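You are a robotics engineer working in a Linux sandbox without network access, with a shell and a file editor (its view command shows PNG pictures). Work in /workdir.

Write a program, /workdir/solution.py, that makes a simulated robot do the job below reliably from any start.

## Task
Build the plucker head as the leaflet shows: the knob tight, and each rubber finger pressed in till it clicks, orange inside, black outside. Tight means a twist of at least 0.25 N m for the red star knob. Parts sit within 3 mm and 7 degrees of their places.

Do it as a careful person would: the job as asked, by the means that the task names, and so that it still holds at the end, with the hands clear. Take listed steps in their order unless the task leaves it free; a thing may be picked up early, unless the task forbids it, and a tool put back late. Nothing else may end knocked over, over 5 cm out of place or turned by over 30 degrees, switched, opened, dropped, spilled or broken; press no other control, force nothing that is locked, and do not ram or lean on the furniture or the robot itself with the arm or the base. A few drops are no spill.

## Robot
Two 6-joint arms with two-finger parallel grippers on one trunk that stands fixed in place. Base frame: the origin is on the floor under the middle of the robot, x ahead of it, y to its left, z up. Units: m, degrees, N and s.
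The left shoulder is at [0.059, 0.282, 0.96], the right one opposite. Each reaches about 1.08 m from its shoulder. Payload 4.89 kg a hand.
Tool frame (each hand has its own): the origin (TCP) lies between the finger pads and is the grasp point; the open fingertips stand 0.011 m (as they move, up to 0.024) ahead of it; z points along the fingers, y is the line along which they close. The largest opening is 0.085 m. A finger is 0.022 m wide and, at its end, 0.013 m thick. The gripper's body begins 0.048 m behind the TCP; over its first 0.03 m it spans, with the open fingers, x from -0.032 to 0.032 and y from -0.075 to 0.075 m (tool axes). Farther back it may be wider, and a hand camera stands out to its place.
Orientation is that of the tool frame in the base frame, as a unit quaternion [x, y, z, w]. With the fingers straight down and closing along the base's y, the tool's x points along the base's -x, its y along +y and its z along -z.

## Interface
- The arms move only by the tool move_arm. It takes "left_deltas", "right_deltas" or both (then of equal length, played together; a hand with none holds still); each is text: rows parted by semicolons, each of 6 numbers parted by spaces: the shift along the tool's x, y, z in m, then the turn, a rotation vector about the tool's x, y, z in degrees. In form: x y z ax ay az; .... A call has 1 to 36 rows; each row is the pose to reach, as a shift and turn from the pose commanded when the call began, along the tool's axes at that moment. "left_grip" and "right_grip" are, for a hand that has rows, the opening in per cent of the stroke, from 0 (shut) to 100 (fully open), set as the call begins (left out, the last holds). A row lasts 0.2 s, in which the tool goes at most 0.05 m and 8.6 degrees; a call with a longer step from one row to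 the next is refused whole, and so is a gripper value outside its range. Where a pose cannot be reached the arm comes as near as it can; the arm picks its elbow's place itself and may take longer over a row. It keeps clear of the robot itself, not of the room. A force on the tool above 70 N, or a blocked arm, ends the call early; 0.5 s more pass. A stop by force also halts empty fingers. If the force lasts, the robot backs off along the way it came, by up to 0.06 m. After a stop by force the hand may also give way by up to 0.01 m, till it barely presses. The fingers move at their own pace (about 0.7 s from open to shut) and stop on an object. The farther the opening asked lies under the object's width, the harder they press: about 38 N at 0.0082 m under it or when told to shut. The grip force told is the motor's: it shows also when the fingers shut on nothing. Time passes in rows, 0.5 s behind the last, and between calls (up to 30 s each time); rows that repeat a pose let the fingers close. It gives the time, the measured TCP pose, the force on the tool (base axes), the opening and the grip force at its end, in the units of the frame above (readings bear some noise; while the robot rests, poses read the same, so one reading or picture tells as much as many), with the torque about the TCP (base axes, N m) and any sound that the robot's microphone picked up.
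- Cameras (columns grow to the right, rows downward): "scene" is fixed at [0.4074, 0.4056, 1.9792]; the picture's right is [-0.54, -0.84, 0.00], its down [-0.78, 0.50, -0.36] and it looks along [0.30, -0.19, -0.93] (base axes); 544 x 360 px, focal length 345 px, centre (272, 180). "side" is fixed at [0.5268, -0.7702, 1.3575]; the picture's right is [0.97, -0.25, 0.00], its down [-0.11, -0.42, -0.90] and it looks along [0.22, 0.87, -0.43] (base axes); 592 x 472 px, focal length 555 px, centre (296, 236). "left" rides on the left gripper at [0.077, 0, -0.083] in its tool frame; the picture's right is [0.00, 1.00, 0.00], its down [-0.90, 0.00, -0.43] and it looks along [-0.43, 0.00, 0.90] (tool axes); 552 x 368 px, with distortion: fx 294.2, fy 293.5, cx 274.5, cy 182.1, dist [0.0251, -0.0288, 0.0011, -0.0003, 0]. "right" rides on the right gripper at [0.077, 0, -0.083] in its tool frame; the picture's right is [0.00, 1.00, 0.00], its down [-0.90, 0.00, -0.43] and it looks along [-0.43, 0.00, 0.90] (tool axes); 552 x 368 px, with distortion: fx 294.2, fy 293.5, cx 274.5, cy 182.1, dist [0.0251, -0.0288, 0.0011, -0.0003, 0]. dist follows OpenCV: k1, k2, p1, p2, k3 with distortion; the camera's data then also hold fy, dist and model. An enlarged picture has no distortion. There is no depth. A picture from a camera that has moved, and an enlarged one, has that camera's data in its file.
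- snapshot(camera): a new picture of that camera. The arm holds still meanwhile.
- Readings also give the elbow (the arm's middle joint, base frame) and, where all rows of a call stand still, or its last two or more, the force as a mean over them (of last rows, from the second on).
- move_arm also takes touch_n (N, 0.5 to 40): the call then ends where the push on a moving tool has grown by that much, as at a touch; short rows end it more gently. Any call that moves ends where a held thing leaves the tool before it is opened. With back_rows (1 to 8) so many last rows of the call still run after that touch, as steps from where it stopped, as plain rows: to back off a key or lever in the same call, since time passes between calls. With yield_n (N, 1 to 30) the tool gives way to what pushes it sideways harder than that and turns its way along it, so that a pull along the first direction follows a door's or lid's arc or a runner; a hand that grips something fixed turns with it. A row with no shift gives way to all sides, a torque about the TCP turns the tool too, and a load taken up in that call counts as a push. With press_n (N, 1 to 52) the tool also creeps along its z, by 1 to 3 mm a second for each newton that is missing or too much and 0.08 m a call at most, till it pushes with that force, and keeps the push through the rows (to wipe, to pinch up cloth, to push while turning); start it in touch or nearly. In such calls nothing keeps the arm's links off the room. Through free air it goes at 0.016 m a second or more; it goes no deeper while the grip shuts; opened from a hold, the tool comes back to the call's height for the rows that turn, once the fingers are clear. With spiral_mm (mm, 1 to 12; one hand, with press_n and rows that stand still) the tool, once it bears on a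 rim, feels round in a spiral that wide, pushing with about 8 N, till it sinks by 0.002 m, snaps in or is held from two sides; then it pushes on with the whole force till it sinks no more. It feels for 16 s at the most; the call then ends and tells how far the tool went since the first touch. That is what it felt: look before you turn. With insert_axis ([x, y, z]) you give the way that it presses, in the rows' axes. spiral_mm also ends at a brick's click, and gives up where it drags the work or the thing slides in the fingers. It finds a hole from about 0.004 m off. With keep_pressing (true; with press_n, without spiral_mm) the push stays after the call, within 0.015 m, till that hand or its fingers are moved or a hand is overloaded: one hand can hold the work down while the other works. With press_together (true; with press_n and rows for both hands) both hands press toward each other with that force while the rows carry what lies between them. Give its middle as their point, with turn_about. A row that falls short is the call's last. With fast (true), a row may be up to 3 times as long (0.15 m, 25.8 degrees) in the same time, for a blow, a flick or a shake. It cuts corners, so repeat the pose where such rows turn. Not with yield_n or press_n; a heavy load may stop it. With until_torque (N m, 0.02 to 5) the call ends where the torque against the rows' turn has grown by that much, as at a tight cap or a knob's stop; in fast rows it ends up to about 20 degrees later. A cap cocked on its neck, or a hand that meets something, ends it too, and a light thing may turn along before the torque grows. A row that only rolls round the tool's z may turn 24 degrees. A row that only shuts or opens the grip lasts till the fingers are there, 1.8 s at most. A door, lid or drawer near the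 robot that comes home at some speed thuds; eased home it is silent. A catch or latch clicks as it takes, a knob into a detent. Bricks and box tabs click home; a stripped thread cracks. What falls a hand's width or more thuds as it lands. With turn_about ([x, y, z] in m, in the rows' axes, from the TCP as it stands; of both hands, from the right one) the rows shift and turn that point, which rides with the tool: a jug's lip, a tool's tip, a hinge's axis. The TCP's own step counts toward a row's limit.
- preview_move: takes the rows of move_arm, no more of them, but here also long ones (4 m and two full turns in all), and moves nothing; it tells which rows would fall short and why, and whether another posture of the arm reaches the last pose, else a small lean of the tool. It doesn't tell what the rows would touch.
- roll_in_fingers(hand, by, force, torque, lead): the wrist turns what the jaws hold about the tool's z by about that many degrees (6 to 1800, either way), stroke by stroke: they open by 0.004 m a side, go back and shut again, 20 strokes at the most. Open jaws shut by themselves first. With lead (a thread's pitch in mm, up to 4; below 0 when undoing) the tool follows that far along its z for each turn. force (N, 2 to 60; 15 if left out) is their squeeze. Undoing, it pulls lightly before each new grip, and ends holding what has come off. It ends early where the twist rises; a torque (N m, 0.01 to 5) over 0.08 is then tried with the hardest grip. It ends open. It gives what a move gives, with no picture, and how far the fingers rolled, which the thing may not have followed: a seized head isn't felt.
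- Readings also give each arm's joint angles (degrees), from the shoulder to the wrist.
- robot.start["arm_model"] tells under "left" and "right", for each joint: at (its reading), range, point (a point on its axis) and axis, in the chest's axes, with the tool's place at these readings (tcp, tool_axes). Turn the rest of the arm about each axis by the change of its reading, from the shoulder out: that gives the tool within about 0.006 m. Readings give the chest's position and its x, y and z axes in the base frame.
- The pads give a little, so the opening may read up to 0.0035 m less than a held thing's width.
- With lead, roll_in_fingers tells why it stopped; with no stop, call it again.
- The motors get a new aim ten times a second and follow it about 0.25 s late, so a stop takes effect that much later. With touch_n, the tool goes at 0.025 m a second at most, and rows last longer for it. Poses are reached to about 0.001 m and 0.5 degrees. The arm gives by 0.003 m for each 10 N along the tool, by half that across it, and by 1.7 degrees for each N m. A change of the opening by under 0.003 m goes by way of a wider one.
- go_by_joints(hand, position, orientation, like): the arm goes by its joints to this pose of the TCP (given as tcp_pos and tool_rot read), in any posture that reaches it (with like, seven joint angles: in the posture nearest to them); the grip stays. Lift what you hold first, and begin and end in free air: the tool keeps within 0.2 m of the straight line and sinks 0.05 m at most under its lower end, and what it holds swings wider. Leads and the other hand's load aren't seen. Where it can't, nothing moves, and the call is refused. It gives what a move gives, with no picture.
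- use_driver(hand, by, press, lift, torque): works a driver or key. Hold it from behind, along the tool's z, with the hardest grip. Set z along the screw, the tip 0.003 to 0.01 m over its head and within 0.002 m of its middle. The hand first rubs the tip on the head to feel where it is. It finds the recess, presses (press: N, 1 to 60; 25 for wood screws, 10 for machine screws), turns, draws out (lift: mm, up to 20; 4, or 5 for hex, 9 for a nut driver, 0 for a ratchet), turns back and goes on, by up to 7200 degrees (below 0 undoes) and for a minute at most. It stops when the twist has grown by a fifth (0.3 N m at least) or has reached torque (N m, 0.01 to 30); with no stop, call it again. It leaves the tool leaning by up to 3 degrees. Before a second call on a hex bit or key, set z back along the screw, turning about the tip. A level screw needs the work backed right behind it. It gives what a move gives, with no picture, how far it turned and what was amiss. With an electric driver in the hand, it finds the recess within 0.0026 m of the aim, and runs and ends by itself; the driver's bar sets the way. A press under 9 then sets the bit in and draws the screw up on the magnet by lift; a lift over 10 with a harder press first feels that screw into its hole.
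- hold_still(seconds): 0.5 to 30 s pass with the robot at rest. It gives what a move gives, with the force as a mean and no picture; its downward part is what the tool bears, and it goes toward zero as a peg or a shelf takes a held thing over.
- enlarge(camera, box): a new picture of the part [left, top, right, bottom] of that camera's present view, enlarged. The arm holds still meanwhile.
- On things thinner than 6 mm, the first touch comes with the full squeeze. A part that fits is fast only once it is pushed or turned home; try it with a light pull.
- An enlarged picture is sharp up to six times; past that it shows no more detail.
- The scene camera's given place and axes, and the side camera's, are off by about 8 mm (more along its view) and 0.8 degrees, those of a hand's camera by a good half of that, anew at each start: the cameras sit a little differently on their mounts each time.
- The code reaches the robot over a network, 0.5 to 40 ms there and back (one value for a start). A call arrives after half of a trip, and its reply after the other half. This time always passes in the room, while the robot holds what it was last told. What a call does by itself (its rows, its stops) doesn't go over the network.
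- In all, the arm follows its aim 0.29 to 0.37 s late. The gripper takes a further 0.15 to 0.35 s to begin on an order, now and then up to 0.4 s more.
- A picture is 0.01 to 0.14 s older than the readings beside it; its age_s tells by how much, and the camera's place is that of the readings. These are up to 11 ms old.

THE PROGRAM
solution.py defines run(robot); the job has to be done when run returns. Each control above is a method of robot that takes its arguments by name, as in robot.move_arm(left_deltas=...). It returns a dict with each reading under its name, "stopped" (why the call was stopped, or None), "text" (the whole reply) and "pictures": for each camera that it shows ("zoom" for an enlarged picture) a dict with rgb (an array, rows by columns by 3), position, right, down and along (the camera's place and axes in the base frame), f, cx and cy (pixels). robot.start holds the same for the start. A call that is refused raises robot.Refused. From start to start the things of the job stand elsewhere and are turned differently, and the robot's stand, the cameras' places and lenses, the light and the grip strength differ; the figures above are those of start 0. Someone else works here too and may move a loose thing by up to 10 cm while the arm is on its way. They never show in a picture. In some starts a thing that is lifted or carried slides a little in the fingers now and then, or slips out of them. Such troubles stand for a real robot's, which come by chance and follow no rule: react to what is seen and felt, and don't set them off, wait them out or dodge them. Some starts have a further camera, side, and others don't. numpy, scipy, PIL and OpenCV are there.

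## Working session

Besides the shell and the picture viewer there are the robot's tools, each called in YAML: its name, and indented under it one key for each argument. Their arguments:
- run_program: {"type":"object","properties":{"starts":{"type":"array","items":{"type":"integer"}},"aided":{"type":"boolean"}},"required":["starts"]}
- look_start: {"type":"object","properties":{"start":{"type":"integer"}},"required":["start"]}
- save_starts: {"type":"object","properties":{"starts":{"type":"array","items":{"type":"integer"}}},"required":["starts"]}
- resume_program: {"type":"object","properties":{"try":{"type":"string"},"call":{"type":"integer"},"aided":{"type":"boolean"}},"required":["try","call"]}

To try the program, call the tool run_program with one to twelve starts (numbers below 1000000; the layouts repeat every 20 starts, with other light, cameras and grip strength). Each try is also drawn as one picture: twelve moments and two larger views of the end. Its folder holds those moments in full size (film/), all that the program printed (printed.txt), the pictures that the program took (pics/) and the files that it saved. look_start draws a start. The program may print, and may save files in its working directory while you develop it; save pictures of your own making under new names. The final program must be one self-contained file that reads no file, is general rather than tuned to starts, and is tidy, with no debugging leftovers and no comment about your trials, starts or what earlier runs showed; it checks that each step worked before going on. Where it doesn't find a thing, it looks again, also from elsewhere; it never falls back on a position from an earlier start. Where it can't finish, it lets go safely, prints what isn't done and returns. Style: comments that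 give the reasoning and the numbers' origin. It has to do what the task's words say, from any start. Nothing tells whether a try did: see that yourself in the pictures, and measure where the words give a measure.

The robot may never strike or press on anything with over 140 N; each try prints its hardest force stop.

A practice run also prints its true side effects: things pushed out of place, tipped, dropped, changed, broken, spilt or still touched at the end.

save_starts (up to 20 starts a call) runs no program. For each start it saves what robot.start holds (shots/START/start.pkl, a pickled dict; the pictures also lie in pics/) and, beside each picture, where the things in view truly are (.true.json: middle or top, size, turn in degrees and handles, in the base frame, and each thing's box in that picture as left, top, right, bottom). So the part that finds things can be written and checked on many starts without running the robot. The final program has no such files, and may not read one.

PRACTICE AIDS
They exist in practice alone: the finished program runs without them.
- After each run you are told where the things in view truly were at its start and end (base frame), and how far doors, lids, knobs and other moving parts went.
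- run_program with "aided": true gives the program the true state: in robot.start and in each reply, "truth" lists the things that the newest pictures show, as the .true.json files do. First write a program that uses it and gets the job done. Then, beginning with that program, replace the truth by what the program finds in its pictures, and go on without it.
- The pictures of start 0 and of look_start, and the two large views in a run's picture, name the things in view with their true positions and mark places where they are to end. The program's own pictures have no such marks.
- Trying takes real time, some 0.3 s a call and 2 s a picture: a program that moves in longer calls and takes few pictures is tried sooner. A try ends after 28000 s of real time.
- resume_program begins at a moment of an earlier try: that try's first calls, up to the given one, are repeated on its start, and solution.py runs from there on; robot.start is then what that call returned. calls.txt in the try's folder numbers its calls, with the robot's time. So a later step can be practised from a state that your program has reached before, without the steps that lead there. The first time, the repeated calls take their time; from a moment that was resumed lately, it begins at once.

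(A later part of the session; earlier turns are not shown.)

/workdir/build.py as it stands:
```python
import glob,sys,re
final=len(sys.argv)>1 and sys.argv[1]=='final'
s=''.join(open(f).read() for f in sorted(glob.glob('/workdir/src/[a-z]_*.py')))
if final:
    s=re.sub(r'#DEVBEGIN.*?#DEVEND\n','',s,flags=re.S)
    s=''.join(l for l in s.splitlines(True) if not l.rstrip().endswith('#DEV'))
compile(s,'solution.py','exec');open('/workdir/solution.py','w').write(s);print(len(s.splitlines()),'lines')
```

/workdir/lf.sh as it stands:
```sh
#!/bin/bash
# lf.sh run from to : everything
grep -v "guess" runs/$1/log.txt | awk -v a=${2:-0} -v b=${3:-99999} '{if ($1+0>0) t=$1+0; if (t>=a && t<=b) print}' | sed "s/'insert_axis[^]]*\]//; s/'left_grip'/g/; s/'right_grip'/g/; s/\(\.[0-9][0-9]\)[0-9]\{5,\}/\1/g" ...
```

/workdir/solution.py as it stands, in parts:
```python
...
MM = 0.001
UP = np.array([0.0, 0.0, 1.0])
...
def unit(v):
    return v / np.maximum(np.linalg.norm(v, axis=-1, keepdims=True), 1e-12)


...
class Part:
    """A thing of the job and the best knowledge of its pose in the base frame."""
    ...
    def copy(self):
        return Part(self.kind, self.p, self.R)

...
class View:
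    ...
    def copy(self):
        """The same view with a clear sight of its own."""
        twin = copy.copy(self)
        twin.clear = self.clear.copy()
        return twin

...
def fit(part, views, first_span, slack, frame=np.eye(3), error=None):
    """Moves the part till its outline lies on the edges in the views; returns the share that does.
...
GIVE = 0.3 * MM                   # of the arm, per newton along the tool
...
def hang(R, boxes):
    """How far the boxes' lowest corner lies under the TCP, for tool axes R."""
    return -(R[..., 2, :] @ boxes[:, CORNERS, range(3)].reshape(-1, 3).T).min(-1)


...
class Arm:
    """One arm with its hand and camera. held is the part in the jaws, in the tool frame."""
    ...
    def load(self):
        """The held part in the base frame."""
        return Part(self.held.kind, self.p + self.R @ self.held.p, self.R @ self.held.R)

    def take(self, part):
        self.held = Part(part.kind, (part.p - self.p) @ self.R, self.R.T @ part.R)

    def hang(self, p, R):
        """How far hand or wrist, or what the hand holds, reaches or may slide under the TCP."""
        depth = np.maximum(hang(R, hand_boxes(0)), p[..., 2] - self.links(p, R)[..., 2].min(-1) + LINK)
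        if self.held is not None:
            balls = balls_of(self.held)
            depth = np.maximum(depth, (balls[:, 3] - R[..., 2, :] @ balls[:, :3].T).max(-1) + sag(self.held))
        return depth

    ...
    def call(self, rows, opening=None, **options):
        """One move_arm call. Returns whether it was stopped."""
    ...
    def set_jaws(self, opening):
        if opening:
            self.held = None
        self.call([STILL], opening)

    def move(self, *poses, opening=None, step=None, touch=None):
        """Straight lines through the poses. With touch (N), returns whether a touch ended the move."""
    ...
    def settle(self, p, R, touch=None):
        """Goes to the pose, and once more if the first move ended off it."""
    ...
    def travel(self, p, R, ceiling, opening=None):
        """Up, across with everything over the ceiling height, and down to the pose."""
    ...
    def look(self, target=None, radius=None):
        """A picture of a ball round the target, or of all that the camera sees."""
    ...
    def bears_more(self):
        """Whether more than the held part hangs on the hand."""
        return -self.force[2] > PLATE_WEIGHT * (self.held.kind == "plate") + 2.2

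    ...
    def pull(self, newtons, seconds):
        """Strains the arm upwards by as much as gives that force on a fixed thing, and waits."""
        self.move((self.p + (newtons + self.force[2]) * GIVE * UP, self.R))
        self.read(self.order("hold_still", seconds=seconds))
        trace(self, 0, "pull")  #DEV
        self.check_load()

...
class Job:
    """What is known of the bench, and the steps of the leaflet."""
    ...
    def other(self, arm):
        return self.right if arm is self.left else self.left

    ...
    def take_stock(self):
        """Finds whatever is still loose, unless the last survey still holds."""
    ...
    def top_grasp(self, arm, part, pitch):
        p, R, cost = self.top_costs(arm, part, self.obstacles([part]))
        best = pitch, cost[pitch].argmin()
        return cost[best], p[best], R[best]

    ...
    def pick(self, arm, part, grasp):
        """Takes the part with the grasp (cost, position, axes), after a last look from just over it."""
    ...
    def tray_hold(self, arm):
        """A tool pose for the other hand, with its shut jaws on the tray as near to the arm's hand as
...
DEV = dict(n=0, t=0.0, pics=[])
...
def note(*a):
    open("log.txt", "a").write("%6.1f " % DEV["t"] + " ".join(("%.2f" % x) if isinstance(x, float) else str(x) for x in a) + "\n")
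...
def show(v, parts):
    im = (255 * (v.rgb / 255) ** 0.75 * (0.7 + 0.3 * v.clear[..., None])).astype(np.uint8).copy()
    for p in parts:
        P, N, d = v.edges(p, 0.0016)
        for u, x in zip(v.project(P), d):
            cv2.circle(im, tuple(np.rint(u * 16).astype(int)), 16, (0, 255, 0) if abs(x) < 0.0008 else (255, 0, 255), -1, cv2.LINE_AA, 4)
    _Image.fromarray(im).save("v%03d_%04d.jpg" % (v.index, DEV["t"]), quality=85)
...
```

```bash
cd /workdir && cat runs/029_start59/printed.txt | cut -c1-160 | head -60; echo; cat runs/032_start59/printed.txt | cut -c1-200 | head -70; echo; cat runs/033_start59/printed.txt | cut -c1-160 | head -50
```

```text
 [650.3 343.5 894. ] F [-0.09 -0.1  -0.14] T [-0.01, 0.01, 0.01] o 0.0 
 [ 450.2 -550.  1150.3] F [-0.05 -0.1  -0.15] T [0.03, -0.01, -0.01] o 0.0851 
 [647.5 340.7 899.7] F [0.2 0.1 0.7] T [-0.01, 0.0, -0.01] o 0.0512 
 [647.5 340.8 899.6] F [-0.2 -0.6  0.1] T [0.0, 0.01, -0.01] o 0.0512 
press [778.7 268.8 869.9] F [-6.47 -4.9  39.48] T [-0.03, 0.08, -0.05] o 0.0 
 [648.2 341.3 867.6] F [ 0.1  0.3 -0.7] T [0.0, -0.02, 0.01] o 0.0512 
 [648.4 341.  866.7] F [-0.3  0.4  0.7] T [0.02, -0.01, 0.02] o 0.0512 
shut [648.5 340.6 867. ] F [ 0.78 -1.65  0.2 ] T [-0.02, 0.06, 0.02] o 0.0362 
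up [648.5 340.6 867. ] F [ 2.89 -2.49 -7.01] T [-0.07, -0.01, -0.02] o 0.0362 
across -2 [648.4 340.6 867. ] F [ 9.46 -2.81 -8.45] T [-0.01, 0.0, 0.02] o 0.0362 
across -2 [648.4 340.6 867. ] F [15.75 -2.83 -9.45] T [-0.08, -0.03, 0.0] o 0.0362 
across -2 [648.1 340.7 867.1] F [ 21.16  -3.13 -11.04] T [-0.05, -0.1, 0.0] o 0.0362 
across -2 [646.7 340.9 867.3] F [ 23.56  -1.65 -11.91] T [-0.04, -0.14, 0.04] o 0.0362 
across 4 [646.8 340.9 867.4] F [12.51 -0.21 -9.43] T [-0.02, -0.13, 0.07] o 0.0362 
across 4 [647.  340.9 867.4] F [-1.55  1.2  -5.23] T [0.0, -0.06, 0.1] o 0.0362 
across 2 [647.6 340.8 867.5] F [-7.29 -0.84 -4.64] T [-0.03, -0.03, 0.11] o 0.0362 
across 2 [648.5 341.  867.4] F [-10.23   1.93  -6.18] T [0.01, -0.06, 0.05] o 0.0362 
across 2 [650.  341.3 867.5] F [-14.34   2.24  -3.62] T [0.02, 0.0, -0.02] o 0.0362 
across 2 [651.2 341.5 867.4] F [-16.83   2.31  -2.99] T [0.06, -0.01, -0.06] o 0.0362 
across -4 [651.1 341.5 867.4] F [-7.13  0.97 -4.72] T [0.01, 0.01, -0.07] o 0.0362 
across -4 [651.  341.5 867.5] F [ 6.52  1.11 -6.92] T [0.01, -0.02, -0.06] o 0.0362 
up [651.  341.5 867.5] F [  8.46   0.79 -13.61] T [0.03, -0.12, -0.05] o 0.0362 
open [651.  341.1 867.6] F [ 0.02  0.25 -0.2 ] T [-0.01, -0.02, 0.01] o 0.0509 
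 [645.8 340.5 905.1] F [-0.1  0.  -0.2] T [-0.02, -0.01, -0.01] o 0.0509 
 [647.7 341.1 900.2] F [ 0.1  0.2 -0.3] T [-0.01, 0.01, 0.02] o 0.0509 
 [647.8 340.  873.2] F [0.2 0.1 0.8] T [0.0, -0.02, -0.02] o 0.0509 
 [648.7 341.2 872.6] F [-0.5 -0.9  2.1] T [0.07, 0.0, -0.03] o 0.0509 
shut [649.1 339.7 878.1] F [-0.07 -2.96 11.29] T [-0.04, 0.03, 0.03] o 0.0 
up [649.2 339.8 878.1] F [-0.93 -4.49  9.88] T [-0.07, 0.06, 0.01] o 0.0 
along -2 [649.2 339.7 878.1] F [-1.06 -1.23  9.79] T [-0.03, 0.08, 0.07] o 0.0 
up [649.  339.3 878.1] F [0.41 1.41 3.35] T [-0.01, 0.01, 0.0] o 0.0 ['stopped in row 4 (left hand): the held thing left the tool; the commanded pose is now the

 [650.3 343.5 894. ] F [-0.09 -0.1  -0.14] T [-0.01, 0.01, 0.01] o 0.0 
 [ 450.2 -550.  1150.3] F [-0.05 -0.1  -0.15] T [0.03, -0.01, -0.01] o 0.0851 
open [([0.648, 0.341, 0.849], [0.845, 0.854], 0, -150.0)]
a [648.8 341.4 867.2] F [ -3.18   1.84 -14.2 ] T [0.05, -0.16, 0.01] o 0.0359 
 [([0.649, 0.341, 0.849], [0.845, 0.854], 0, -150.0)]
b [650.7 341.9 868.4] F [ -0.02   4.25 -15.81] T [0.11, 0.0, 0.01] o 0.0359 
 [([0.65, 0.342, 0.851], [0.846, 0.855], 0, -150.0)]
c [650.5 341.7 869.1] F [ -0.45   3.99 -14.77] T [0.07, 0.04, 0.02] o 0.0359 
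 [([0.65, 0.342, 0.851], [0.847, 0.856], 0, -150.0)]
open [([0.651, 0.342, 0.851], [0.847, 0.856], 0, -150.0)]
a [650.5 341.1 867.8] F [  4.38   1.24 -13.49] T [0.0, -0.13, -0.01] o 0.036 
 [([0.651, 0.342, 0.851], [0.847, 0.856], 0, -150.0)]
b [650.5 341.3 868.5] F [  3.74   1.06 -16.04] T [0.03, -0.07, 0.01] o 0.036 
 [([0.651, 0.342, 0.852], [0.848, 0.857], 0, -150.0)]
c [650.6 341.1 869.6] F [  3.72   0.73 -15.3 ] T [0.0, -0.06, 0.02] o 0.036 
 [([0.651, 0.342, 0.853], [0.849, 0.858], 0, -150.0)]
open [([0.651, 0.342, 0.853], [0.849, 0.858], 0, -150.0)]
a [650.7 340.8 867.2] F [  3.9    0.87 -13.97] T [0.02, -0.05, 0.0] o 0.036 
 [([0.651, 0.342, 0.853], [0.849, 0.858], 0, -150.0)]
b [650.9 340.8 868.2] F [  0.83   1.2  -15.3 ] T [-0.01, -0.03, 0.03] o 0.036 
 [([0.651, 0.342, 0.854], [0.85, 0.859], 0, -150.0)]
c [651.2 340.4 874. ] F [  0.86   1.09 -14.07] T [0.0, -0.03, 0.01] o 0.036 
 [([0.651, 0.341, 0.86], [0.855, 0.864], 0, -150.0)]
open [([0.651, 0.342, 0.856], [0.852, 0.861], 0, -150.0)]
a [649.4 340.1 873.3] F [ 0.21  0.08 -0.54] T [0.0, -0.01, 0.02] o 0.0354 
 [([0.65, 0.341, 0.862], [0.858, 0.867], 0, -150.0)]
b [650.  340.5 874. ] F [ 0.   -0.17 -0.62] T [-0.01, 0.0, -0.04] o 0.0354 
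 [([0.65, 0.342, 0.863], [0.859, 0.868], 0, -150.0)]
c [650.  340.5 874. ] F [ 0.    0.02 -0.67] T [0.0, 0.01, -0.01] o 0.0354 
 [([0.65, 0.342, 0.863], [0.859, 0.868], 0, -150.0)]

 [650.3 343.5 894. ] F [-0.09 -0.1  -0.14] T [-0.01, 0.01, 0.01] o 0.0 
up [648.3 340.7 875. ] F [-0.06 -0.11 -3.89] T [0.07, 0.31, 0.02] o 0.0347 
 [([0.648, 0.341, 0.855], 1, -150.0)]
0 [648.4 340.7 875.1] F [-0.13  0.04 -3.7 ] T [0.02, 0.19, 0.04] o 0.0347 
1 [648.4 340.7 875.2] F [-0.08  0.04 -3.51] T [-0.01, 0.17, 0.0] o 0.0347 
2 [648.4 340.7 875.2] F [-0.04  0.09 -3.36] T [0.0, 0.11, -0.02] o 0.0347 
3 [648.4 340.7 875.3] F [-0.03  0.03 -3.3 ] T [-0.04, 0.09, 0.02] o 0.0347 
4 [648.4 340.7 875.3] F [-0.07  0.08 -3.17] T [0.01, 0.08, 0.01] o 0.0347 
5 [648.4 340.7 875.3] F [-0.01  0.05 -3.08] T [-0.01, 0.1, 0.02] o 0.0347 
6 [648.4 340.7 875.3] F [-0.01  0.14 -3.08] T [0.01, 0.06, 0.0] o 0.0347 
7 [648.4 340.7 875.4] F [ 0.    0.06 -2.96] T [-0.02, 0.05, 0.01] o 0.0347 
8 [648.4 340.7 875.4] F [-0.01  0.   -3.  ] T [0.0, 0.02, 0.02] o 0.0347 
9 [648.5 340.7 875.4] F [ 0.02  0.05 -2.93] T [-0.03, 0.02, 0.03] o 0.0347 
10 [648.5 340.7 875.4] F [ 0.01  0.02 -2.93] T [0.02, -0.02, 0.03] o 0.0347 
11 [648.5 340.7 875.4] F [ 0.03  0.09 -2.86] T [-0.01, 0.03, 0.03] o 0.0347 
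12 [648.5 340.7 875.4] F [-0.03  0.06 -2.88] T [0.0, 0.01, 0.02] o 0.0347 
13 [648.5 340.7 875.4] F [ 0.07  0.07 -2.85] T [0.02, 0.0, 0.05] o 0.0347 
14 [648.5 340.7 875.4] F [ 0.04  0.08 -2.83] T [-0.01, -0.02, 0.02] o 0.0347 
15 [648.5 340.7 875.4] F [ 0.04  0.09 -2.86] T [0.01, 0.0, 0.01] o 0.0347 
16 [648.5 340.7 875.4] F [ 0.06  0.05 -2.88] T [0.02, 0.02, 0.03] o 0.0347 
17 [648.5 340.7 875.4] F [ 0.04  0.1  -2.82] T [0.01, 0.02, 0.01] o 0.0347 
18 [648.5 340.7 875.4] F [ 0.04  0.04 -2.84] T [-0.01, -0.01, 0.03] o 0.0347 
19 [648.5 340.7 875.4] F [-0.03  0.01 -2.83] T [-0.04, -0.01, 0.03] o 0.0347 
20 [648.5 340.7 875.4] F [ 0.02  0.06 -2.86] T [0.02, 0.0, 0.02] o 0.0347 
21 [648.5 340.7 875.4] F [-0.01  0.07 -2.86] T [0.0, -0.02, 0.02] o 0.0347 
22 [648.5 340.7 875.4] F [ 0.01  0.07 -2.91] T [0.05, -0.01, -0.02] o 0.0347 
23 [648.5 340.7 875.4] F [ 0.04  0.04 -2.9 ] T [0.0, 0.02, 0.03] o 0.0347 
24 [648.5 340.7 875.4] F [ 0.06  0.04 -2.94] T [-0.03, 0.0, -0.01] o 0.0347 
25 [648.4 340.7 875.4] F [ 0.04  0.02 -2.97] T [-0.01, 0.03, 0.02] o 0.0347 
26 [648.4 340.7 875.3] F [ 0.03  0.   -3.02] T [0.0, 0.04, 0.02] o 0.0347 
27 [648.4 340.7 875.3] F [ 0.03  0.02 -3.02] T [0.01, 0.07, 0.03] o 0.0347 
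28 [648.4 340.7 875.3] F [ 0.02  0.04 -3.07] T [0.04, 0.11, 0.02] o 0.0347 
29 [647.8 340.2 876.5] F [ 0.07 -0.37 -2.7 ] T [-0.04, 0.12, -0.17] o 0.0347 
 [([0.648, 0.341, 0.856], 6, -150.0)]
up [648.  340.2 884.5] F [ 0.24 -0.31 -2.55] T [-0.01, 0.0, -0.07] o 0.0347 
 [([0.648, 0.341, 0.864], 6, -150.0)]
end [648.  340.2 884.4] F [ 0.23 -0.37 -3.15] T [-0.06, 0.03, -0.07] o 0.0347 
```

```bash
cd /workdir && for d in 034_start19 034_start59 035_start19 036_start19 036_start39 036_start59 036_start79 038_start19; do echo "== $d"; grep -E "hold tray|MISHAP|in hand washer|fed washer|last look left washer|70 N \(the" runs/$d/log.txt | cut -c1-140 | head -16; done
```

```text
== 034_start19
 159.2 last look left washer [648.7 341.8 845.2] tilt 1.4 yaw -0.2 0.77 [-0.2   0.13  0.1 ] cost 0.90
 167.4 hold tray 15.77 [0.76 0.27 0.84] [ 0.16  0.62 -0.77]
 492.0    . l n=0 pull p=[649.2 340.9 882. ] F=[ 2.3  0.5 -5.5] T=[-0.11, 0.15, -0.04] o=0.0 stopped (left hand): the force on the tool pass
 500.6 MISHAP the washer part left the left hand
 545.7 last look left washer [652.5 342.3 848.6] tilt 1.2 yaw -0.0 0.74 [0.25 0.31 0.1 ] cost 0.90
 553.9 hold tray 14.97 [0.77 0.27 0.84] [ 0.16  0.62 -0.77]
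 683.6 MISHAP the washer part left the left hand
 730.0 last look left washer [649.1 338.9 848.7] tilt 1.6 yaw 0.4 0.80 [-0.41  0.18  0.14] cost 1.70
 738.1 hold tray 15.48 [0.77 0.27 0.84] [ 0.16  0.62 -0.77]
 826.8 MISHAP the washer part left the left hand
 867.6 last look left washer [650.6 338.6 848.8] tilt 1.4 yaw -0.2 0.75 [ 0.09 -0.14  0.18] cost 1.80
 876.7 hold tray 14.21 [0.74 0.27 0.84] [ 0.16  0.62 -0.77]
 977.0    . l n=0 pull p=[651.7 338.5 885.6] F=[-2.6 -0.7 -0.7] T=[0.12, -0.11, -0.04] o=16.4 stopped (left hand): the force on the tool pas
 985.1 MISHAP the washer part left the left hand
1031.7 last look left washer [650.3 338.5 851.3] tilt 9.5 yaw 0.4 0.72 [-0.11  0.35  0.11] cost 2.10
1039.8 hold tray 18.87 [0.77 0.27 0.84] [ 0.16  0.62 -0.77]
== 034_start59
 148.5 last look left washer [648.  341.9 844.8] tilt 1.0 yaw -0.2 0.78 [-0.43 -0.4  -0.44] cost 1.00
 155.6 hold tray 15.75 [0.76 0.27 0.84] [ 0.16  0.62 -0.77]
 548.4 in hand washer as is 0.82 opening 36.10
 551.5 in hand washer as is 0.45 opening 36.10
 556.0 fed washer [747.4  21.4 918. ] tilt 0.2 yaw -83.2 [-0.12 -0.04 -0.32]
== 035_start19
 153.1 last look left washer [648.6 341.8 845. ] tilt 1.1 yaw -0.0 0.78 [-0.23  0.11 -0.  ] cost 0.90
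 161.3 hold tray 28.75 [0.79 0.26 0.84] [ 0.16  0.62 -0.77]
 357.8 MISHAP something came up with the washer part
 403.1 last look left washer [648.5 341.7 847.5] tilt 1.5 yaw 0.0 0.74 [-0.26  0.12  0.16] cost 1.20
 412.2 hold tray 20.01 [0.76 0.3  0.84] [ 0.16  0.62 -0.77]
 594.8 MISHAP the right arm was stopped: stopped in row 1 (left hand): the held thing left the tool; the commanded pose is now the measured 
 596.2 MISHAP the washer part left the left hand
 674.8 MISHAP the washer is nowhere to be seen
 721.0 last look left washer [648.6 345.8 849.1] tilt 14.7 yaw -1.8 0.85 [ 1.04  0.42 -1.25] cost 0.00
 729.6 in hand washer as is 0.63 opening 36.30
 733.5 in hand washer as is 0.71 opening 36.30
 742.9 MISHAP the washer part left the left hand
== 036_start19
 145.4 last look left washer [648.7 341.7 845.1] tilt 0.9 yaw -0.1 0.78 [-0.13 -0.01 -0.07] cost 0.90
 154.5 hold tray 3.79 [685.56 246.91 844.5 ] [-0.13  0.48 -0.87] [ 0.23 -0.83 -0.5 ]
 430.8 in hand washer as is 0.08 opening 36.00
 435.3 in hand washer as is 0.62 opening 36.00
 446.6 fed washer [747.   20.8 922.3] tilt 0.3 yaw -83.6 [-0.64  0.35  3.55]
 447.7 in hand washer as is 0.81 opening 36.00
 457.4 fed washer [747.1  21.1 922.2] tilt 0.5 yaw -84.1 [-0.57  0.66  3.44]
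 793.5 MISHAP the orange part left the right hand
== 036_start39
 155.1 last look left washer [647.6 340.7 844.3] tilt 1.1 yaw -0.1 0.77 [ 0.09 -0.06  0.16] cost 0.80
 163.0 hold tray 8.14 [683.75 245.73 844.5 ] [-0.13  0.48 -0.87] [ 0.23 -0.83 -0.5 ]
 458.4 in hand washer as is 0.00 opening 36.20
 461.5 in hand washer as is 0.79 opening 36.20
 477.7 fed washer [746.   19.2 921.7] tilt 0.9 yaw -83.2 [-0.27 -0.57  3.24]
== 036_start59
 148.4 last look left washer [648.1 342.2 845. ] tilt 1.0 yaw -0.1 0.80 [-0.38  0.08 -0.09] cost 1.00
 156.1 hold tray 7.03 [684.59 247.76 844.5 ] [-0.13  0.48 -0.87] [ 0.23 -0.83 -0.5 ]
 433.0 in hand washer as is 0.18 opening 36.40
 437.2 in hand washer as is 0.66 opening 36.40
 446.9 fed washer [746.2  21.2 923.9] tilt 0.6 yaw -82.9 [-1.42 -0.    5.4 ]
 447.9 in hand washer as is 0.85 opening 36.40
 468.2 fed washer [747.9  19.7 923.6] tilt 0.4 yaw -84.4 [ 0.3  -1.48  5.09]
 469.2 in hand washer as is 0.58 opening 36.40
 469.2 MISHAP the washer does not go onto the hub
 526.1 last look left washer [641.6 341.3 849.5] tilt 22.5 yaw 154.8 0.86 [ 1.15  0.48 -1.09] cost 0.60
 535.7 in hand washer as is 0.55 opening 36.00
 539.4 in hand washer as is 0.78 opening 36.00
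 557.2 fed washer [745.4  23.  917.5] tilt 0.2 yaw -45.2 [-2.18  1.83 -1.02]
== 036_start79
  62.6 MISHAP the ring part is not where it was seen
 202.7 last look left washer [647.6 340.8 844.6] tilt 0.6 yaw -0.1 0.77 [ 0.28  0.14 -0.23] cost 0.80
 211.9 hold tray 5.40 [683.21 246.01 844.5 ] [-0.13  0.48 -0.87] [ 0.23 -0.83 -0.5 ]
 486.8 in hand washer as is 0.06 opening 35.90
 492.0 in hand washer as is 0.74 opening 35.90
 500.2 fed washer [746.3  19.5 923.2] tilt 0.1 yaw -82.0 [-0.05 -0.22  4.83]
 501.2 in hand washer as is 0.83 opening 35.90
 509.9 fed washer [745.1  20.5 923.2] tilt 0.7 yaw -83.0 [-1.25  0.76  4.83]
 511.0 in hand washer as is 0.80 opening 35.90
 511.0 MISHAP the washer does not go onto the hub
 570.4 last look left washer [649.1 339.9 851.8] tilt 1.0 yaw 0.0 0.77 [ 0.39 -0.62 -0.08] cost 0.50
 579.7 in hand washer as is 0.81 opening 34.90
 582.5 in hand washer as is 0.83 opening 34.90
 602.7 fed washer [746.6  19.6 917.4] tilt 0.4 yaw -68.3 [ 0.27 -0.17 -0.99]
== 038_start19
 107.5 MISHAP the black part left the left hand
 187.8 last look left washer [648.6 341.2 845.5] tilt 1.5 yaw -0.1 0.80 [-0.42 -0.57  0.11] cost 0.90
 195.6 hold tray 0.35 [758.1  239.59 844.5 ] [ 0.25  0.43 -0.87] [-0.97  0.05 -0.25]
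 478.3    . l n=0 pull p=[647.4 340.9 882. ] F=[ 1.9  0.7 -8.1] T=[-0.05, 0.16, -0.05] o=0.0 stopped (left hand): the force on the tool pass
 486.9 MISHAP the washer part left the left hand
 533.8 last look left washer [650.  342.3 849.5] tilt 2.0 yaw -0.1 0.75 [-0.71  0.17  0.3 ] cost 0.90
 541.9 hold tray 1.63 [685.96 249.26 844.5 ] [-0.13  0.48 -0.87] [ 0.23 -0.83 -0.5 ]
 596.8    . l n=2  p=[650.7 343.3 882.1] F=[-2.2 -0.6  7.1] T=[-0.05, -0.03, -0.01] o=0.0 stopped in row 2 (left hand): the force on the too
 609.2 MISHAP the washer part left the left hand
 657.1 last look left washer [654.5 345.8 850.8] tilt 1.1 yaw -0.2 0.78 [-0.4   0.47  0.21] cost 1.50
 664.4 hold tray 0.92 [690.05 251.54 844.5 ] [ 0.25  0.43 -0.87] [ 0.06 -0.9  -0.43]
 678.4    . l n=2  p=[653.  345.3 884.6] F=[-3.6 -1.  13.1] T=[-0.15, 0.13, -0.06] o=0.0 stopped in row 2 (left hand): the force on the tool
 686.8 MISHAP the washer part left the left hand
 736.9 last look left washer [664.7 346.3 851. ] tilt 19.9 yaw -0.6 0.79 [-0.11 -0.55 -0.14] cost 0.40
 746.8 in hand washer as is 0.83 opening 35.00
 749.5 MISHAP the washer part left the left hand
```

```bash
cd /workdir && for r in 026 027 028 031; do echo == $r; cat runs/${r}_start59/printed.txt | cut -c1-130 | tail -32; done; sed -n '/^def run/,$p' runs/032_start59/solution.py
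```

```text
== 026
 [-0.7  -0.35  0.62]
 [-0.45 -0.45 -0.77]]
 [ 679.   185.1 1051. ] F [-0.8 -0.1  0.4] T [0.01, -0.02, 0.01] o 0.0 
 [ 680.6  184.8 1049.8] F [ 0.   0.1 -0.2] T [0.03, -0.04, 0.0] o 0.0 
 [780.5 270.5 999.8] F [ 0.3 -0.3 -0.6] T [-0.01, 0.02, 0.01] o 0.0 
 [779.6 269.5 999.8] F [0.4 0.2 0.2] T [0.05, 0.0, -0.01] o 0.0 
 [780.6 270.3 873.2] F [-0.4  0.5  0.6] T [-0.03, 0.02, 0.05] o 0.0 
 [779.6 270.2 873.2] F [-0.2  0.4 -0.2] T [0.0, -0.02, 0.01] o 0.0 
press [779.  269.9 869.8] F [-7.53 -3.65 38.45] T [0.07, 0.1, -0.05] o 0.0 
 [648. 341. 867.] F [ 0.2 -0.5  0.2] T [0.02, 0.0, -0.01] o 0.0512 
 [647.9 340.5 867.1] F [-0.3  0.4  0.7] T [0.02, -0.01, 0.02] o 0.0512 
shut [648.3 340.6 867.1] F [ 0.8  -1.74  0.14] T [-0.02, -0.1, 0.02] o 0.0362 
42.9
up1 [648.3 340.6 867.1] F [ 4.31 -2.7  -3.16] T [-0.07, -0.14, -0.01] o 0.0362 
up1 [648.3 340.7 867.1] F [ 4.67 -2.79 -3.39] T [-0.01, -0.12, 0.02] o 0.0362 
up1 [648.3 340.7 867.1] F [ 5.08 -2.63 -5.59] T [-0.07, -0.13, 0.01] o 0.0362 
up1 [648.3 340.7 867.2] F [ 6.28 -2.66 -9.62] T [-0.05, -0.17, 0.01] o 0.0362 
up1 [648.3 340.7 867.2] F [  7.03  -2.77 -12.22] T [-0.02, -0.2, 0.01] o 0.0362 
up1 [648.3 340.7 867.2] F [  6.97  -2.48 -12.47] T [-0.08, -0.2, 0.0] o 0.0362 
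up1 [648.3 340.7 867.3] F [  8.06  -2.56 -14.53] T [-0.04, -0.23, -0.01] o 0.0362 
up1 [648.3 340.7 867.4] F [  8.23  -2.42 -16.61] T [-0.03, -0.22, 0.02] o 0.0362 
up1 [648.3 340.8 867.5] F [  9.52  -2.74 -18.56] T [-0.06, -0.2, 0.02] o 0.0362 
up1 [648.3 340.7 867.6] F [ 10.18  -0.18 -21.27] T [-0.04, -0.16, -0.02] o 0.0362 
up1 [648.5 340.8 867.5] F [ 10.7   -2.9  -23.26] T [-0.04, -0.15, 0.03] o 0.0362 
up1 [648.6 340.9 867.9] F [  7.96  -2.16 -24.67] T [-0.06, -0.14, -0.01] o 0.0362 
up1 [648.3 341.2 869.5] F [ 10.83  -2.29 -24.84] T [-0.06, -0.16, -0.01] o 0.0362 
up1 [648.4 341.  870.4] F [ 10.82  -0.38 -25.15] T [0.0, -0.18, 0.01] o 0.0362 
up1 [648.5 341.  870.6] F [  7.56   0.06 -25.14] T [-0.01, -0.15, 0.0] o 0.0362 
up1 [648.6 341.1 871.7] F [  7.9   0.  -25.1] T [-0.03, -0.12, 0.03] o 0.0362 
up1 [648.3 341.1 873.8] F [  9.73   0.06 -24.62] T [0.02, -0.18, 0.01] o 0.0362 
up1 [648.4 341.  874.8] F [ 10.91   0.03 -24.27] T [0.0, -0.18, 0.0] o 0.0362 
up1 [648.  340.4 887.5] F [ 2.51  0.12 -5.47] T [0.03, -0.02, 0.0] o 0.0002 ['stopped in row 4 (left hand): the held thing left th
== 027
 [650.3 343.5 894. ] F [-0.09 -0.1  -0.14] T [-0.01, 0.01, 0.01] o 0.0 
 [ 450.2 -550.  1150.3] F [-0.05 -0.1  -0.15] T [0.03, -0.01, -0.01] o 0.0851 
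 [647.4 340.4 900.1] F [0.2 0.1 0.7] T [-0.01, 0.0, -0.01] o 0.0512 
 [648.4 341.4 900. ] F [-0.7 -0.2  0.3] T [-0.02, 0.02, 0.04] o 0.0512 
press [779.5 269.9 869.7] F [-5.82 -2.77 38.41] T [0.1, 0.02, -0.05] o 0.0 
 [647.4 340.9 866.9] F [ 0.2 -0.5  0.2] T [0.02, 0.0, -0.01] o 0.0512 
 [648.3 340.6 867. ] F [ 0.5 -0.3  0.6] T [0.0, 0.01, -0.01] o 0.0512 
shut [648.4 341.3 867.2] F [ 0.52  1.44 -0.03] T [0.07, -0.15, 0.01] o 0.0361 
up [648.4 341.3 867.3] F [ 2.55  2.02 -8.98] T [0.07, -0.21, 0.02] o 0.0361 
twist 2 [648.4 340.9 867.4] F [ 2.82  1.89 -7.63] T [0.02, 0.03, -0.33] o 0.0361 
twist 2 [648.4 340.9 867.6] F [ 2.74 -0.67 -6.59] T [0.01, -0.04, -0.32] o 0.0361 
twist 2 [648.3 340.9 867.5] F [ 2.38 -0.48 -6.55] T [0.0, 0.01, -0.26] o 0.0356 
twist 2 [648.3 341.  867.7] F [ 2.37 -0.53 -6.48] T [-0.02, -0.07, -0.22] o 0.0356 
twist 2 [648.3 341.2 867.9] F [ 0.99 -1.87 -7.93] T [-0.02, -0.03, 0.01] o 0.0352 
twist 2 [648.5 341.3 868.6] F [-0.16 -0.11 -7.16] T [0.01, -0.08, 0.03] o 0.0352 
twist -6 [648.6 341.6 868.9] F [ 0.17  0.56 -5.81] T [0.0, 0.0, 0.57] o 0.0358 
twist -6 [648.5 340.8 869.2] F [ 0.67  0.26 -6.18] T [0.03, -0.01, 0.44] o 0.0363 
twist -2 [648.3 341.2 869.3] F [ 0.65 -1.09 -6.56] T [-0.01, 0.09, 0.33] o 0.0363 
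twist -2 [648.3 340.8 869.4] F [ 0.24  0.67 -3.69] T [0.01, 0.01, 0.32] o 0.0363 
twist -2 [648.4 341.1 869.5] F [ 0.43 -1.31 -3.4 ] T [-0.01, -0.01, 0.26] o 0.0357 
twist -2 [648.3 341.2 869.6] F [ 0.35 -1.3  -3.6 ] T [-0.05, 0.01, 0.14] o 0.0357 
twist -2 [648.3 341.1 869.8] F [ 0.3  -1.02 -3.64] T [-0.05, -0.03, 0.12] o 0.0357 
twist -2 [648.3 341.1 869.8] F [ 0.72 -1.9  -3.6 ] T [-0.04, 0.02, -0.01] o 0.0352 
== 028
 [650.3 343.5 894. ] F [-0.09 -0.1  -0.14] T [-0.01, 0.01, 0.01] o 0.0 
 [ 450.2 -550.  1150.3] F [-0.05 -0.1  -0.15] T [0.03, -0.01, -0.01] o 0.0851 
 [647.5 340.7 899.7] F [0.2 0.1 0.7] T [-0.01, 0.0, -0.01] o 0.0512 
 [647.5 340.8 899.6] F [-0.2 -0.6  0.1] T [0.0, 0.01, -0.01] o 0.0512 
press [779.  270.2 869.9] F [-6.12 -2.88 38.29] T [0.07, 0.08, -0.07] o 0.0 
 [648.5 340.5 867.3] F [-0.4  0.4  0.9] T [0.0, -0.02, -0.02] o 0.0512 
 [648.6 340.8 867. ] F [-1.1  0.4  0.1] T [0.01, 0.0, -0.01] o 0.0512 
shut [648.5 341.3 867.2] F [0.49 1.6  0.02] T [0.03, 0.03, 0.02] o 0.0359 
up [648.5 341.3 867.2] F [ 2.48  2.01 -4.97] T [0.03, -0.01, 0.0] o 0.0359 
rock -1 [648.2 341.3 867.3] F [ 4.51  2.04 -5.35] T [0.02, 0.24, -0.03] o 0.0359 
rock -1 [648.  341.4 867.4] F [ 5.89  2.13 -5.  ] T [0.03, 0.29, -0.03] o 0.0359 
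rock -1 [647.6 341.5 867.7] F [ 2.59  2.05 -5.15] T [0.02, 0.37, -0.02] o 0.0359 
rock -1 [647.2 341.4 868. ] F [ 5.71  1.77 -4.67] T [0.06, 0.39, -0.04] o 0.0359 
rock -1 [646.8 341.2 868.4] F [ 4.93  1.49 -2.96] T [0.07, 0.47, 0.0] o 0.0365 
rock -1 [646.5 341.2 868.7] F [ 4.77  1.61 -2.56] T [0.04, 0.44, -0.01] o 0.0365 
rock -1 [646.4 341.2 868.8] F [ 5.83  1.58 -1.78] T [0.05, 0.42, -0.02] o 0.0365 
rock -1 [646.  341.3 869.1] F [ 5.04  0.97 -0.72] T [0.02, 0.49, 0.03] o 0.0365 
rock 4 [646.7 341.4 869.7] F [1.32 2.21 0.52] T [0.03, -0.2, 0.04] o 0.0365 
rock 4 [648.  341.1 870.3] F [1.06 2.61 1.49] T [0.04, -0.33, -0.01] o 0.0362 
rock 1 [648.4 341.1 870. ] F [0.85 2.17 2.01] T [-0.03, -0.32, 0.01] o 0.0362 
rock 1 [648.7 341.1 869.6] F [ 0.04 -2.34  1.27] T [-0.03, -0.38, 0.0] o 0.0362 
rock 1 [649.  341.1 869.7] F [ 0.71 -1.54 -0.67] T [-0.04, -0.47, 0.01] o 0.0362 
rock 1 [649.4 341.3 869.6] F [-0.26 -1.13 -0.76] T [-0.03, -0.52, 0.03] o 0.0362 
rock 1 [649.8 341.3 869.6] F [-0.43 -1.9   2.18] T [-0.02, -0.53, 0.01] o 0.0362 
rock 1 [650.1 341.2 869.8] F [-1.37  1.5   2.19] T [0.08, -0.51, -0.01] o 0.0364 
up [650.2 341.2 869.9] F [ 0.78  2.06 -6.2 ] T [0.06, -0.43, 0.03] o 0.0364 
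up [650.3 341.2 870. ] F [  3.16   2.02 -13.99] T [0.04, -0.42, 0.01] o 0.0364 
== 031
 [650.3 343.5 894. ] F [-0.09 -0.1  -0.14] T [-0.01, 0.01, 0.01] o 0.0 
 [ 450.2 -550.  1150.3] F [-0.05 -0.1  -0.15] T [0.03, -0.01, -0.01] o 0.0851 
a [648.4 341.3 867.1] F [  2.06  -2.44 -12.92] T [-0.06, -0.22, 0.03] o 0.0359 
b [649.7 341.8 869.2] F [ -0.34   3.74 -14.94] T [0.09, -0.01, -0.03] o 0.0359 
a [649.6 340.5 866.9] F [  4.88  -1.65 -13.68] T [0.02, -0.11, -0.01] o 0.036 
b [649.9 340.4 868.7] F [  0.3    1.17 -14.41] T [0.01, 0.0, 0.0] o 0.036 
a [649.6 341.4 867.3] F [  7.06   0.76 -12.03] T [0.0, -0.11, 0.01] o 0.0359 
b [649.9 341.1 868.6] F [  2.88   1.22 -13.69] T [0.03, -0.06, 0.02] o 0.0359 
a [653.3 340.3 868.7] F [ 18.16  -0.24 -14.3 ] T [-0.02, -0.23, 0.14] o 0.0116 
b [650.3 340.5 870. ] F [ 0.9   2.11 -0.01] T [0.1, 0.08, 0.15] o 0.0116 
def run(robot):
    import io,contextlib
    h=H(robot);r=H(robot,'right')
    def see(tag):
        rep=robot.enlarge(camera='left',box=[205,150,345,250])
        print(tag,[(t['centre'],t['foot_top_z'],t['tilt'],t['yaw']) for t in rep.get('truth',[]) if 'washer' in t['name']])
    with contextlib.redirect_stdout(io.StringIO()):
        h.to((648,341,900),down(90),left_grip=60)
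        hold_tray(r,52)
    for cycle in range(6):
        with contextlib.redirect_stdout(io.StringIO()):
            h.to((648.8,341,866.5),down(90),left_grip=55)
        see('open')
        with contextlib.redirect_stdout(io.StringIO()):
            h.go(tag='shut',still=6,left_grip=0)
            h.go((1.0,0,7),tag='up')
        h.read(robot.hold_still(seconds=1),'a');see('')
        with contextlib.redirect_stdout(io.StringIO()):
            for k in range(3):
                rows(h,[((s*3,0,0),(0,0,0)) for s in (1,1,-1,-1)*8]+[((0,0,0),(0,0,0))]*3)
        h.read(robot.hold_still(seconds=1),'b');see('')
        h.read(robot.hold_still(seconds=20),'c');see('')
        if h.rep['left_opening']<0.02 or h.F[2]>-2: break
        with contextlib.redirect_stdout(io.StringIO()):
            h.go((0,0,-4));h.go(still=6,left_grip=55)
```

```bash
cd /workdir && ./lf.sh 043_start19 804 1035 125 | head -70
```

```text
 804.7    . l n=6 {g: 60.0} p=[668.  338.9 988.3] F=[-0.2 -0.3 -0.4] T=[0.0, -0.01, 0.01] o=51.2  ['stops so far: 1, the hard
 805.9    . l n=3  p=[666.1 338.1 916.6] F=[-0.7 -0.9 -0.5] T=[-0.01, -0.02, -0.05] o=51.2  ['stops so far: 1, the hardest at
 805.9 last look left washer [667.1 339.7 848.1] tilt 1.2 yaw -0.1 0.82 [ 0.22 -0.21  0.23] cost 1.80
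 807.0    . l n=2  p=[666.6 339.6 916.4] F=[ 0.4  0.3 -0.3] T=[0.01, 0.0, -0.03] o=51.2  ['stops so far: 1, the hardest at 70
 809.7    . l n=7 {'touch_n': 6} p=[666.6 339.4 871.5] F=[ 0.1 -0.3  1. ] T=[-0.01, 0.01, 0.01] o=51.2  ['stops so far: 1, th
 811.6    . l n=1 {g: 0.0} p=[666.6 339.4 871.6] F=[ 0.1 -0.1  0.1] T=[-0.03, -0.01, -0.01] o=34.8  ['stops so far: 1, the ha
 812.8    . l n=3  p=[667.4 339.6 876.6] F=[-0.6 -0.1 -2.8] T=[-0.02, 0.12, -0.04] o=34.8  ['stops so far: 1, the hardest at 
 812.8 lifted [-0.59 -0.1  -2.84]
 813.9    . l n=2  p=[666.3 339.3 871.5] F=[ 0.4  1.3 -2. ] T=[0.02, 0.03, -0.09] o=34.8  ['stops so far: 1, the hardest at 7
 813.9 hold tray 0.84 [702.45 244.42 844.5 ] [ 0.25  0.43 -0.87] [ 0.05 -0.9  -0.43]
 819.1    . r n=19 {g: 0.0} p=[617.1 156.4 992.4] F=[-0.2 -0.7 -0.1] T=[0.01, -0.03, -0.01] o=0.2  ['stops so far: 1, the har
 821.2    . r n=7  p=[704.5 246.4 896.3] F=[-0.1 -0.4  0.6] T=[0.03, 0.02, 0.0] o=0.2  ['stops so far: 1, the hardest at 70 N
 823.4    . r n=8 {'touch_n': 4} p=[702.1 244.6 871.1] F=[0.7 0.3 2.3] T=[-0.04, -0.03, -0.03] o=0.2  ['stops so far: 1, the 
 826.5    . r n=12 {'press_n': 35, 'keep_pressing': True, } p=[701.8 244.3 870.6] F=[-3.8 -2.9 29.3] T=[-0.04, 0.16, -0.01] o
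 827.5    . l n=2  p=[666.  339.2 871.5] F=[ 4.4  0.7 -8.9] T=[0.02, -0.04, -0.09] o=34.8  ['stops so far: 1, the hardest at 
 829.0    . l n=0 pull p=[666.  339.2 871.5] F=[ 4.5  0.8 -8.8] T=[0.04, -0.07, -0.11] o=34.8  ['stops so far: 1, the hardest
 830.1    . l n=2  p=[666.  339.2 871.6] F=[  5.2   0.2 -13.6] T=[0.01, -0.1, -0.09] o=34.8  ['stops so far: 1, the hardest a
 845.6    . l n=0 pull p=[666.  338.8 872.2] F=[  5.3   0.8 -12.7] T=[0.03, -0.08, -0.04] o=34.8  ['stops so far: 1, the hard
 846.7    . l n=2  p=[666.  338.8 872.2] F=[  4.8   0.6 -12.7] T=[0.02, -0.09, -0.07] o=34.8  ['stops so far: 1, the hardest 
 862.2    . l n=0 pull p=[665.9 338.8 872.7] F=[  4.8   0.7 -11.6] T=[0.01, -0.1, -0.08] o=34.8  ['stops so far: 1, the harde
 863.2    . l n=2  p=[666.  339.  872.7] F=[  4.2   0.6 -11.2] T=[0.0, -0.13, -0.13] o=34.8  ['stops so far: 1, the hardest a
 878.7    . l n=0 pull p=[665.5 339.  874.9] F=[ 3.6  0.7 -9.8] T=[0.0, -0.03, -0.03] o=34.8  ['stops so far: 1, the hardest 
 879.8    . l n=2  p=[665.5 339.  875. ] F=[ -0.9  -0.8 -10.5] T=[-0.01, 0.01, -0.05] o=34.8  ['stops so far: 1, the hardest 
 895.3    . l n=0 pull p=[665.4 339.  875.5] F=[ -1.8  -0.7 -10.4] T=[-0.01, 0.06, -0.06] o=34.8  ['stops so far: 1, the hard
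 896.4    . l n=2  p=[665.4 339.  875.6] F=[-2.8 -0.5 -8.5] T=[-0.01, 0.02, -0.07] o=34.8  ['stops so far: 1, the hardest at 
 911.9    . l n=0 pull p=[665.4 339.1 875.9] F=[-1.8 -0.5 -9.2] T=[-0.03, 0.06, -0.05] o=34.8  ['stops so far: 1, the hardest
 912.9    . l n=2  p=[665.4 339.1 876. ] F=[ -2.   -0.1 -11. ] T=[-0.02, 0.02, -0.05] o=34.8  ['stops so far: 1, the hardest 
 928.4    . l n=0 pull p=[665.6 339.1 876.6] F=[ -1.9  -0.7 -10.3] T=[-0.02, 0.0, -0.06] o=34.8  ['stops so far: 1, the harde
 929.5    . l n=2  p=[665.7 339.1 876.6] F=[ -1.9  -0.8 -10.2] T=[-0.02, 0.08, -0.04] o=34.8  ['stops so far: 1, the hardest 
 945.0    . l n=0 pull p=[665.4 338.7 879. ] F=[-2.5 -1.2 -5.2] T=[-0.01, 0.15, -0.07] o=34.8  ['stops so far: 1, the hardest
 947.6    . l n=1 {g: 50.35} p=[666.  338.8 878. ] F=[-0.3 -0.1 -0.4] T=[0.0, 0.0, 0.0] o=43.4  ['stops so far: 1, the hardes
 948.6    . l n=2  p=[666.9 339.5 871.4] F=[-1.4 -0.6  0.1] T=[0.0, 0.01, -0.01] o=43.6  ['stops so far: 1, the hardest at 70
 949.7    . l n=2  p=[666.2 339.1 869.8] F=[ 0.1  0.3 -0.3] T=[0.01, 0.04, 0.0] o=43.6  ['stops so far: 1, the hardest at 70 
 955.3    . l n=1 {g: 0.0} p=[665.2 338.9 868.6] F=[-3.7 -0.9 -0.8] T=[-0.04, 0.01, -0.41] o=16.5  ['stops so far: 1, the har
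 956.4    . l n=2  p=[665.1 338.9 869.3] F=[-2.2 -1.6 -8.5] T=[-0.11, 0.02, -0.39] o=16.5  ['stops so far: 1, the hardest at 
 957.9    . l n=0 pull p=[665.1 338.9 869.6] F=[-2.8 -1.1 -8.1] T=[-0.11, 0.03, -0.38] o=15.9  ['stops so far: 1, the hardest
 958.9    . l n=2  p=[665.3 339.1 870.2] F=[-1.4 -2.7 -3.7] T=[-0.18, 0.02, -0.36] o=15.9  ['stops so far: 1, the hardest at 
 974.5    . l n=0 pull p=[665.4 339.3 872.7] F=[-1.9 -2.6 -4.8] T=[-0.12, 0.01, -0.35] o=15.4  ['stops so far: 1, the hardest
 975.5    . l n=2  p=[665.5 339.3 873.1] F=[-4.6 -1.1 -7. ] T=[-0.09, 0.13, -0.28] o=15.4  ['stops so far: 1, the hardest at 
 991.0    . l n=0 pull p=[665.3 340.  877.1] F=[-6.4  0.1  1.3] T=[0.01, 0.17, -0.01] o=8.5  ['stops so far: 1, the hardest a
 992.1    . l n=2  p=[666.1 340.3 880.4] F=[-2.9 -0.9  0. ] T=[0.0, 0.09, 0.01] o=8.5  ['stops so far: 1, the hardest at 70 N
 993.6    . l n=0 pull p=[666.1 340.3 880.6] F=[-2.5 -0.1 -0.3] T=[-0.01, 0.07, 0.03] o=8.5  ['stops so far: 1, the hardest a
 994.6    . l n=2  p=[666.8 339.9 883.6] F=[-0.3 -0.8 -1.4] T=[-0.03, 0.01, 0.06] o=8.5  ['stops so far: 1, the hardest at 70
 996.1    . l n=0 pull p=[666.7 339.9 883.5] F=[ 0.2  0.1 -0.7] T=[-0.04, -0.01, -0.01] o=8.5  ['stops so far: 1, the hardest
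 997.2    . l n=2  p=[665.9 339.7 887.1] F=[ 0.3  0.2 -0.4] T=[-0.02, -0.04, 0.0] o=8.5  ['stops so far: 1, the hardest at 70
 998.7    . l n=0 pull p=[665.9 339.7 887.1] F=[-0.  -0.1 -0.8] T=[-0.04, -0.01, -0.01] o=8.5  ['stops so far: 1, the hardest
1000.2    . r n=4  p=[704.  246.9 969.7] F=[ 0.3 -0.3  0.7] T=[0.0, -0.03, -0.03] o=0.2  ['stops so far: 1, the hardest at 70
1001.2    . r n=2  p=[703.1 244.4 991.9] F=[-0.4 -0.2  0.3] T=[0.02, 0.02, -0.02] o=0.2  ['stops so far: 1, the hardest at 70
1002.7    . r n=4  p=[619.2 157.4 990.7] F=[-0.7  0.5 -0.6] T=[0.0, 0.02, 0.01] o=0.2  ['stops so far: 1, the hardest at 70 N
1007.1    . r n=19  p=[ 453.8 -548.8 1148.8] F=[-0.1 -0.2  0.8] T=[-0.03, 0.04, -0.01] o=0.2  ['stops so far: 1, the hardest 
1007.1 inward 30 30 [28.17 27.86 27.75]
1010.7    . l n=10  p=[811.1 320.2 900.1] F=[-0.1  0.3 -1.5] T=[-0.01, 0.02, -0.02] o=8.5  ['stops so far: 1, the hardest at 
1012.0    . l n=3  p=[808.6 320.3 987.3] F=[ 0.5 -0.7 -0.2] T=[-0.02, 0.04, 0.0] o=8.5  ['stops so far: 1, the hardest at 70 
1012.0 in hand washer as is 0.00 opening 8.50
1012.0 delivery left washer [747.7  20.6 918.7] tilt 0.1 yaw -90.1 cost 0.00 spin 21
1014.5    . l n=9  p=[749.1  19.2 987. ] F=[-0.2  0.  -0.7] T=[0.02, -0.03, 0.0] o=8.5  ['stops so far: 1, the hardest at 70 
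1014.5 in hand washer as is 0.00 opening 8.50
1015.8    . l n=3 {'touch_n': 8} p=[747.   18.6 978.3] F=[-1.   0.1 -0.8] T=[0.0, -0.01, 0.0] o=8.5  ['stops so far: 1, the h
1016.8    . l n=2 {'touch_n': 8} p=[746.5  19.5 979.3] F=[-0.2  0.2 -0.4] T=[0.0, 0.0, 0.0] o=8.5  ['stops so far: 1, the har
1018.2    . l n=3 {'touch_n': 8} p=[747.   19.1 970.2] F=[-2.9  1.2  6.9] T=[0.08, 0.08, 0.01] o=8.5  ['stops so far: 1, the 
1019.3    . l n=2 {'touch_n': 8} p=[746.2  19.5 969.2] F=[-5.8  1.9 11.4] T=[0.07, 0.19, 0.0] o=8.5  ['stops so far: 1, the h
1020.3    . l n=9 {'touch_n': 3} p=[747.8  19.7 968. ] F=[ 0.   0.3 -1.2] T=[0.01, -0.03, 0.02] o=8.5 stopped in row 2 (left 
1023.3    . l n=12 {'press_n': 8, 'keep_pressing': True, } p=[747.5  20.  965.3] F=[-4.1  2.4  6.3] T=[0.05, 0.13, 0.0] o=8.5
1029.4    . l n=3 {'press_n': 10, 'spiral_mm': 3, } p=[741.8  21.8 947.8] F=[-4.4  1.6  5.6] T=[0.0, 0.02, 0.01] o=8.5 stoppe
1029.4 fed washer [743.   22.6 927.2] tilt 2.1 yaw 54.3 [-4.69  1.95  8.44]
1030.5    . l n=2  p=[741.7  21.9 951.8] F=[ 0.6 -0.6 -1.1] T=[-0.01, -0.01, 0.0] o=8.5  ['stops so far: 1, the hardest at 70
1030.5 in hand washer as is 0.07 opening 8.50
1032.0    . l n=3 {'touch_n': 8} p=[746.9  19.7 966.3] F=[-1.2  0.3 -0.7] T=[0.01, 0.02, -0.01] o=8.5  ['stops so far: 1, the
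1033.1    . l n=9 {'touch_n': 3} p=[746.8  19.8 964.5] F=[-1.1  0.6  0.8] T=[0.04, 0.06, 0.01] o=8.5 stopped in row 3 (left h
```

```bash
cd /workdir && cat > exp/jam.py <<'EOF'


import os
START = int(os.getcwd().split("start")[-1]) if "start" in os.getcwd() else 0
VARIANT = (START // 20) % 4
_order = Arm.order
def order(self, control, **arguments):
    reply = _order(self, control, **arguments)
    for t in reply.get("truth", []) or []:
        if "washer" in t["name"] and control == "enlarge":
            DEV["truth"] = (t["centre"], t["tilt"], t["yaw"])
    return reply
Arm.order = order


def pull_off_tray(self, arm):
    helper, part, (grasp_p, grasp_R) = self.other(arm), arm.load(), arm.taken_at
    p, R = self.tray_hold(arm)
    above = np.r_[p[:2], self.ceiling + helper.hang(p, R)]
    aside = above + 0.12 * unit((helper.base - p) * [1, 1, 0])
    helper.travel(aside, R, self.ceiling, 0)
    helper.move((above, R), (p + 0.02 * UP, R))
    helper.move((p - 6 * MM * UP, R), step=4 * MM, touch=4)
    for _ in range(3):
        helper.move((helper.p - (30 - helper.force[2]) * GIVE * UP, helper.R))
    offset = grasp_p - part.p
    t0 = DEV["t"]
    note("J variant", VARIANT, "closing", grasp_R[:, 1], "grip", arm.reply["left_grip_force"])
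    for cycle in range(10):
        arm.set_jaws(46 * MM)
        view = arm.look(part.middle, 35 * MM)
        share = max((fit(g, [view], 4 * MM, (3, 3, 3, 10, 10, 1)), k, g) for k, g in enumerate([part.copy(), Part("washer", part.p + 3 * MM * UP, part.R)]))
        part = share[2]
        show(view, [part])
        note("J open", part, round(share[0], 2), DEV.get("truth"), "helper", helper.reply["right_wrist_force"])
        if part.tilt > 10:
            note("J RESULT tilted", DEV["t"] - t0); raise SystemExit
        arm.settle(part.p + offset - 1.5 * MM * UP, grasp_R)
        arm.set_jaws(0)
        arm.take(part)
        z0 = arm.p[2]
        about = ((part.middle - arm.p) @ arm.R).round(4).tolist()
        arm.pull(15, 0.5)
        for k in range(5):
            if arm.bears_more():
                arm.pull(15, 0.5)
                wave = np.array([1, 1, -1, -1] * 8 + [0, 0, 0])[:, None]
                if VARIANT == 0:
                    arm.pull(15, 7)
                elif VARIANT == 1:
                    arm.call(wave * [0, 3 * MM, 0, 0, 0, 0])
                elif VARIANT == 2:
                    arm.call(wave * [0, 0, 0, 0, 0, 3])
                else:
                    arm.call(wave * [0, 0, 0, 3, 0, 0], turn_about=about)
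                arm.look(part.middle, 35 * MM)
                note("J   ", round((arm.p[2] - z0) * 1e3, 1), arm.force, round(arm.opening * 1e3, 1), DEV.get("truth"))
            if not arm.bears_more():
                arm.move((arm.p + 4 * MM * UP, arm.R))
                arm.pull(6, 1)
                if not arm.bears_more():
                    arm.look(part.middle, 35 * MM)
                    note("J RESULT free", DEV["t"] - t0, arm.opening * 1e3, DEV.get("truth")); raise SystemExit
            if arm.p[2] > z0 + 2.5 * MM:
                break
    note("J RESULT stuck", DEV["t"] - t0); raise SystemExit
Job.pull_off_tray = pull_off_tray


def run(robot):
    job = Job(robot)
    try:
        job.take_stock()
        part = job.parts["washer"]
        job.pick(job.left, part, job.top_grasp(job.left, part, 0))
    except Mishap as m:
        note("J RESULT mishap", m)
    except SystemExit:
        pass
EOF
python3 build.py && cat exp/jam.py >> solution.py
```

```text
1699 lines
```

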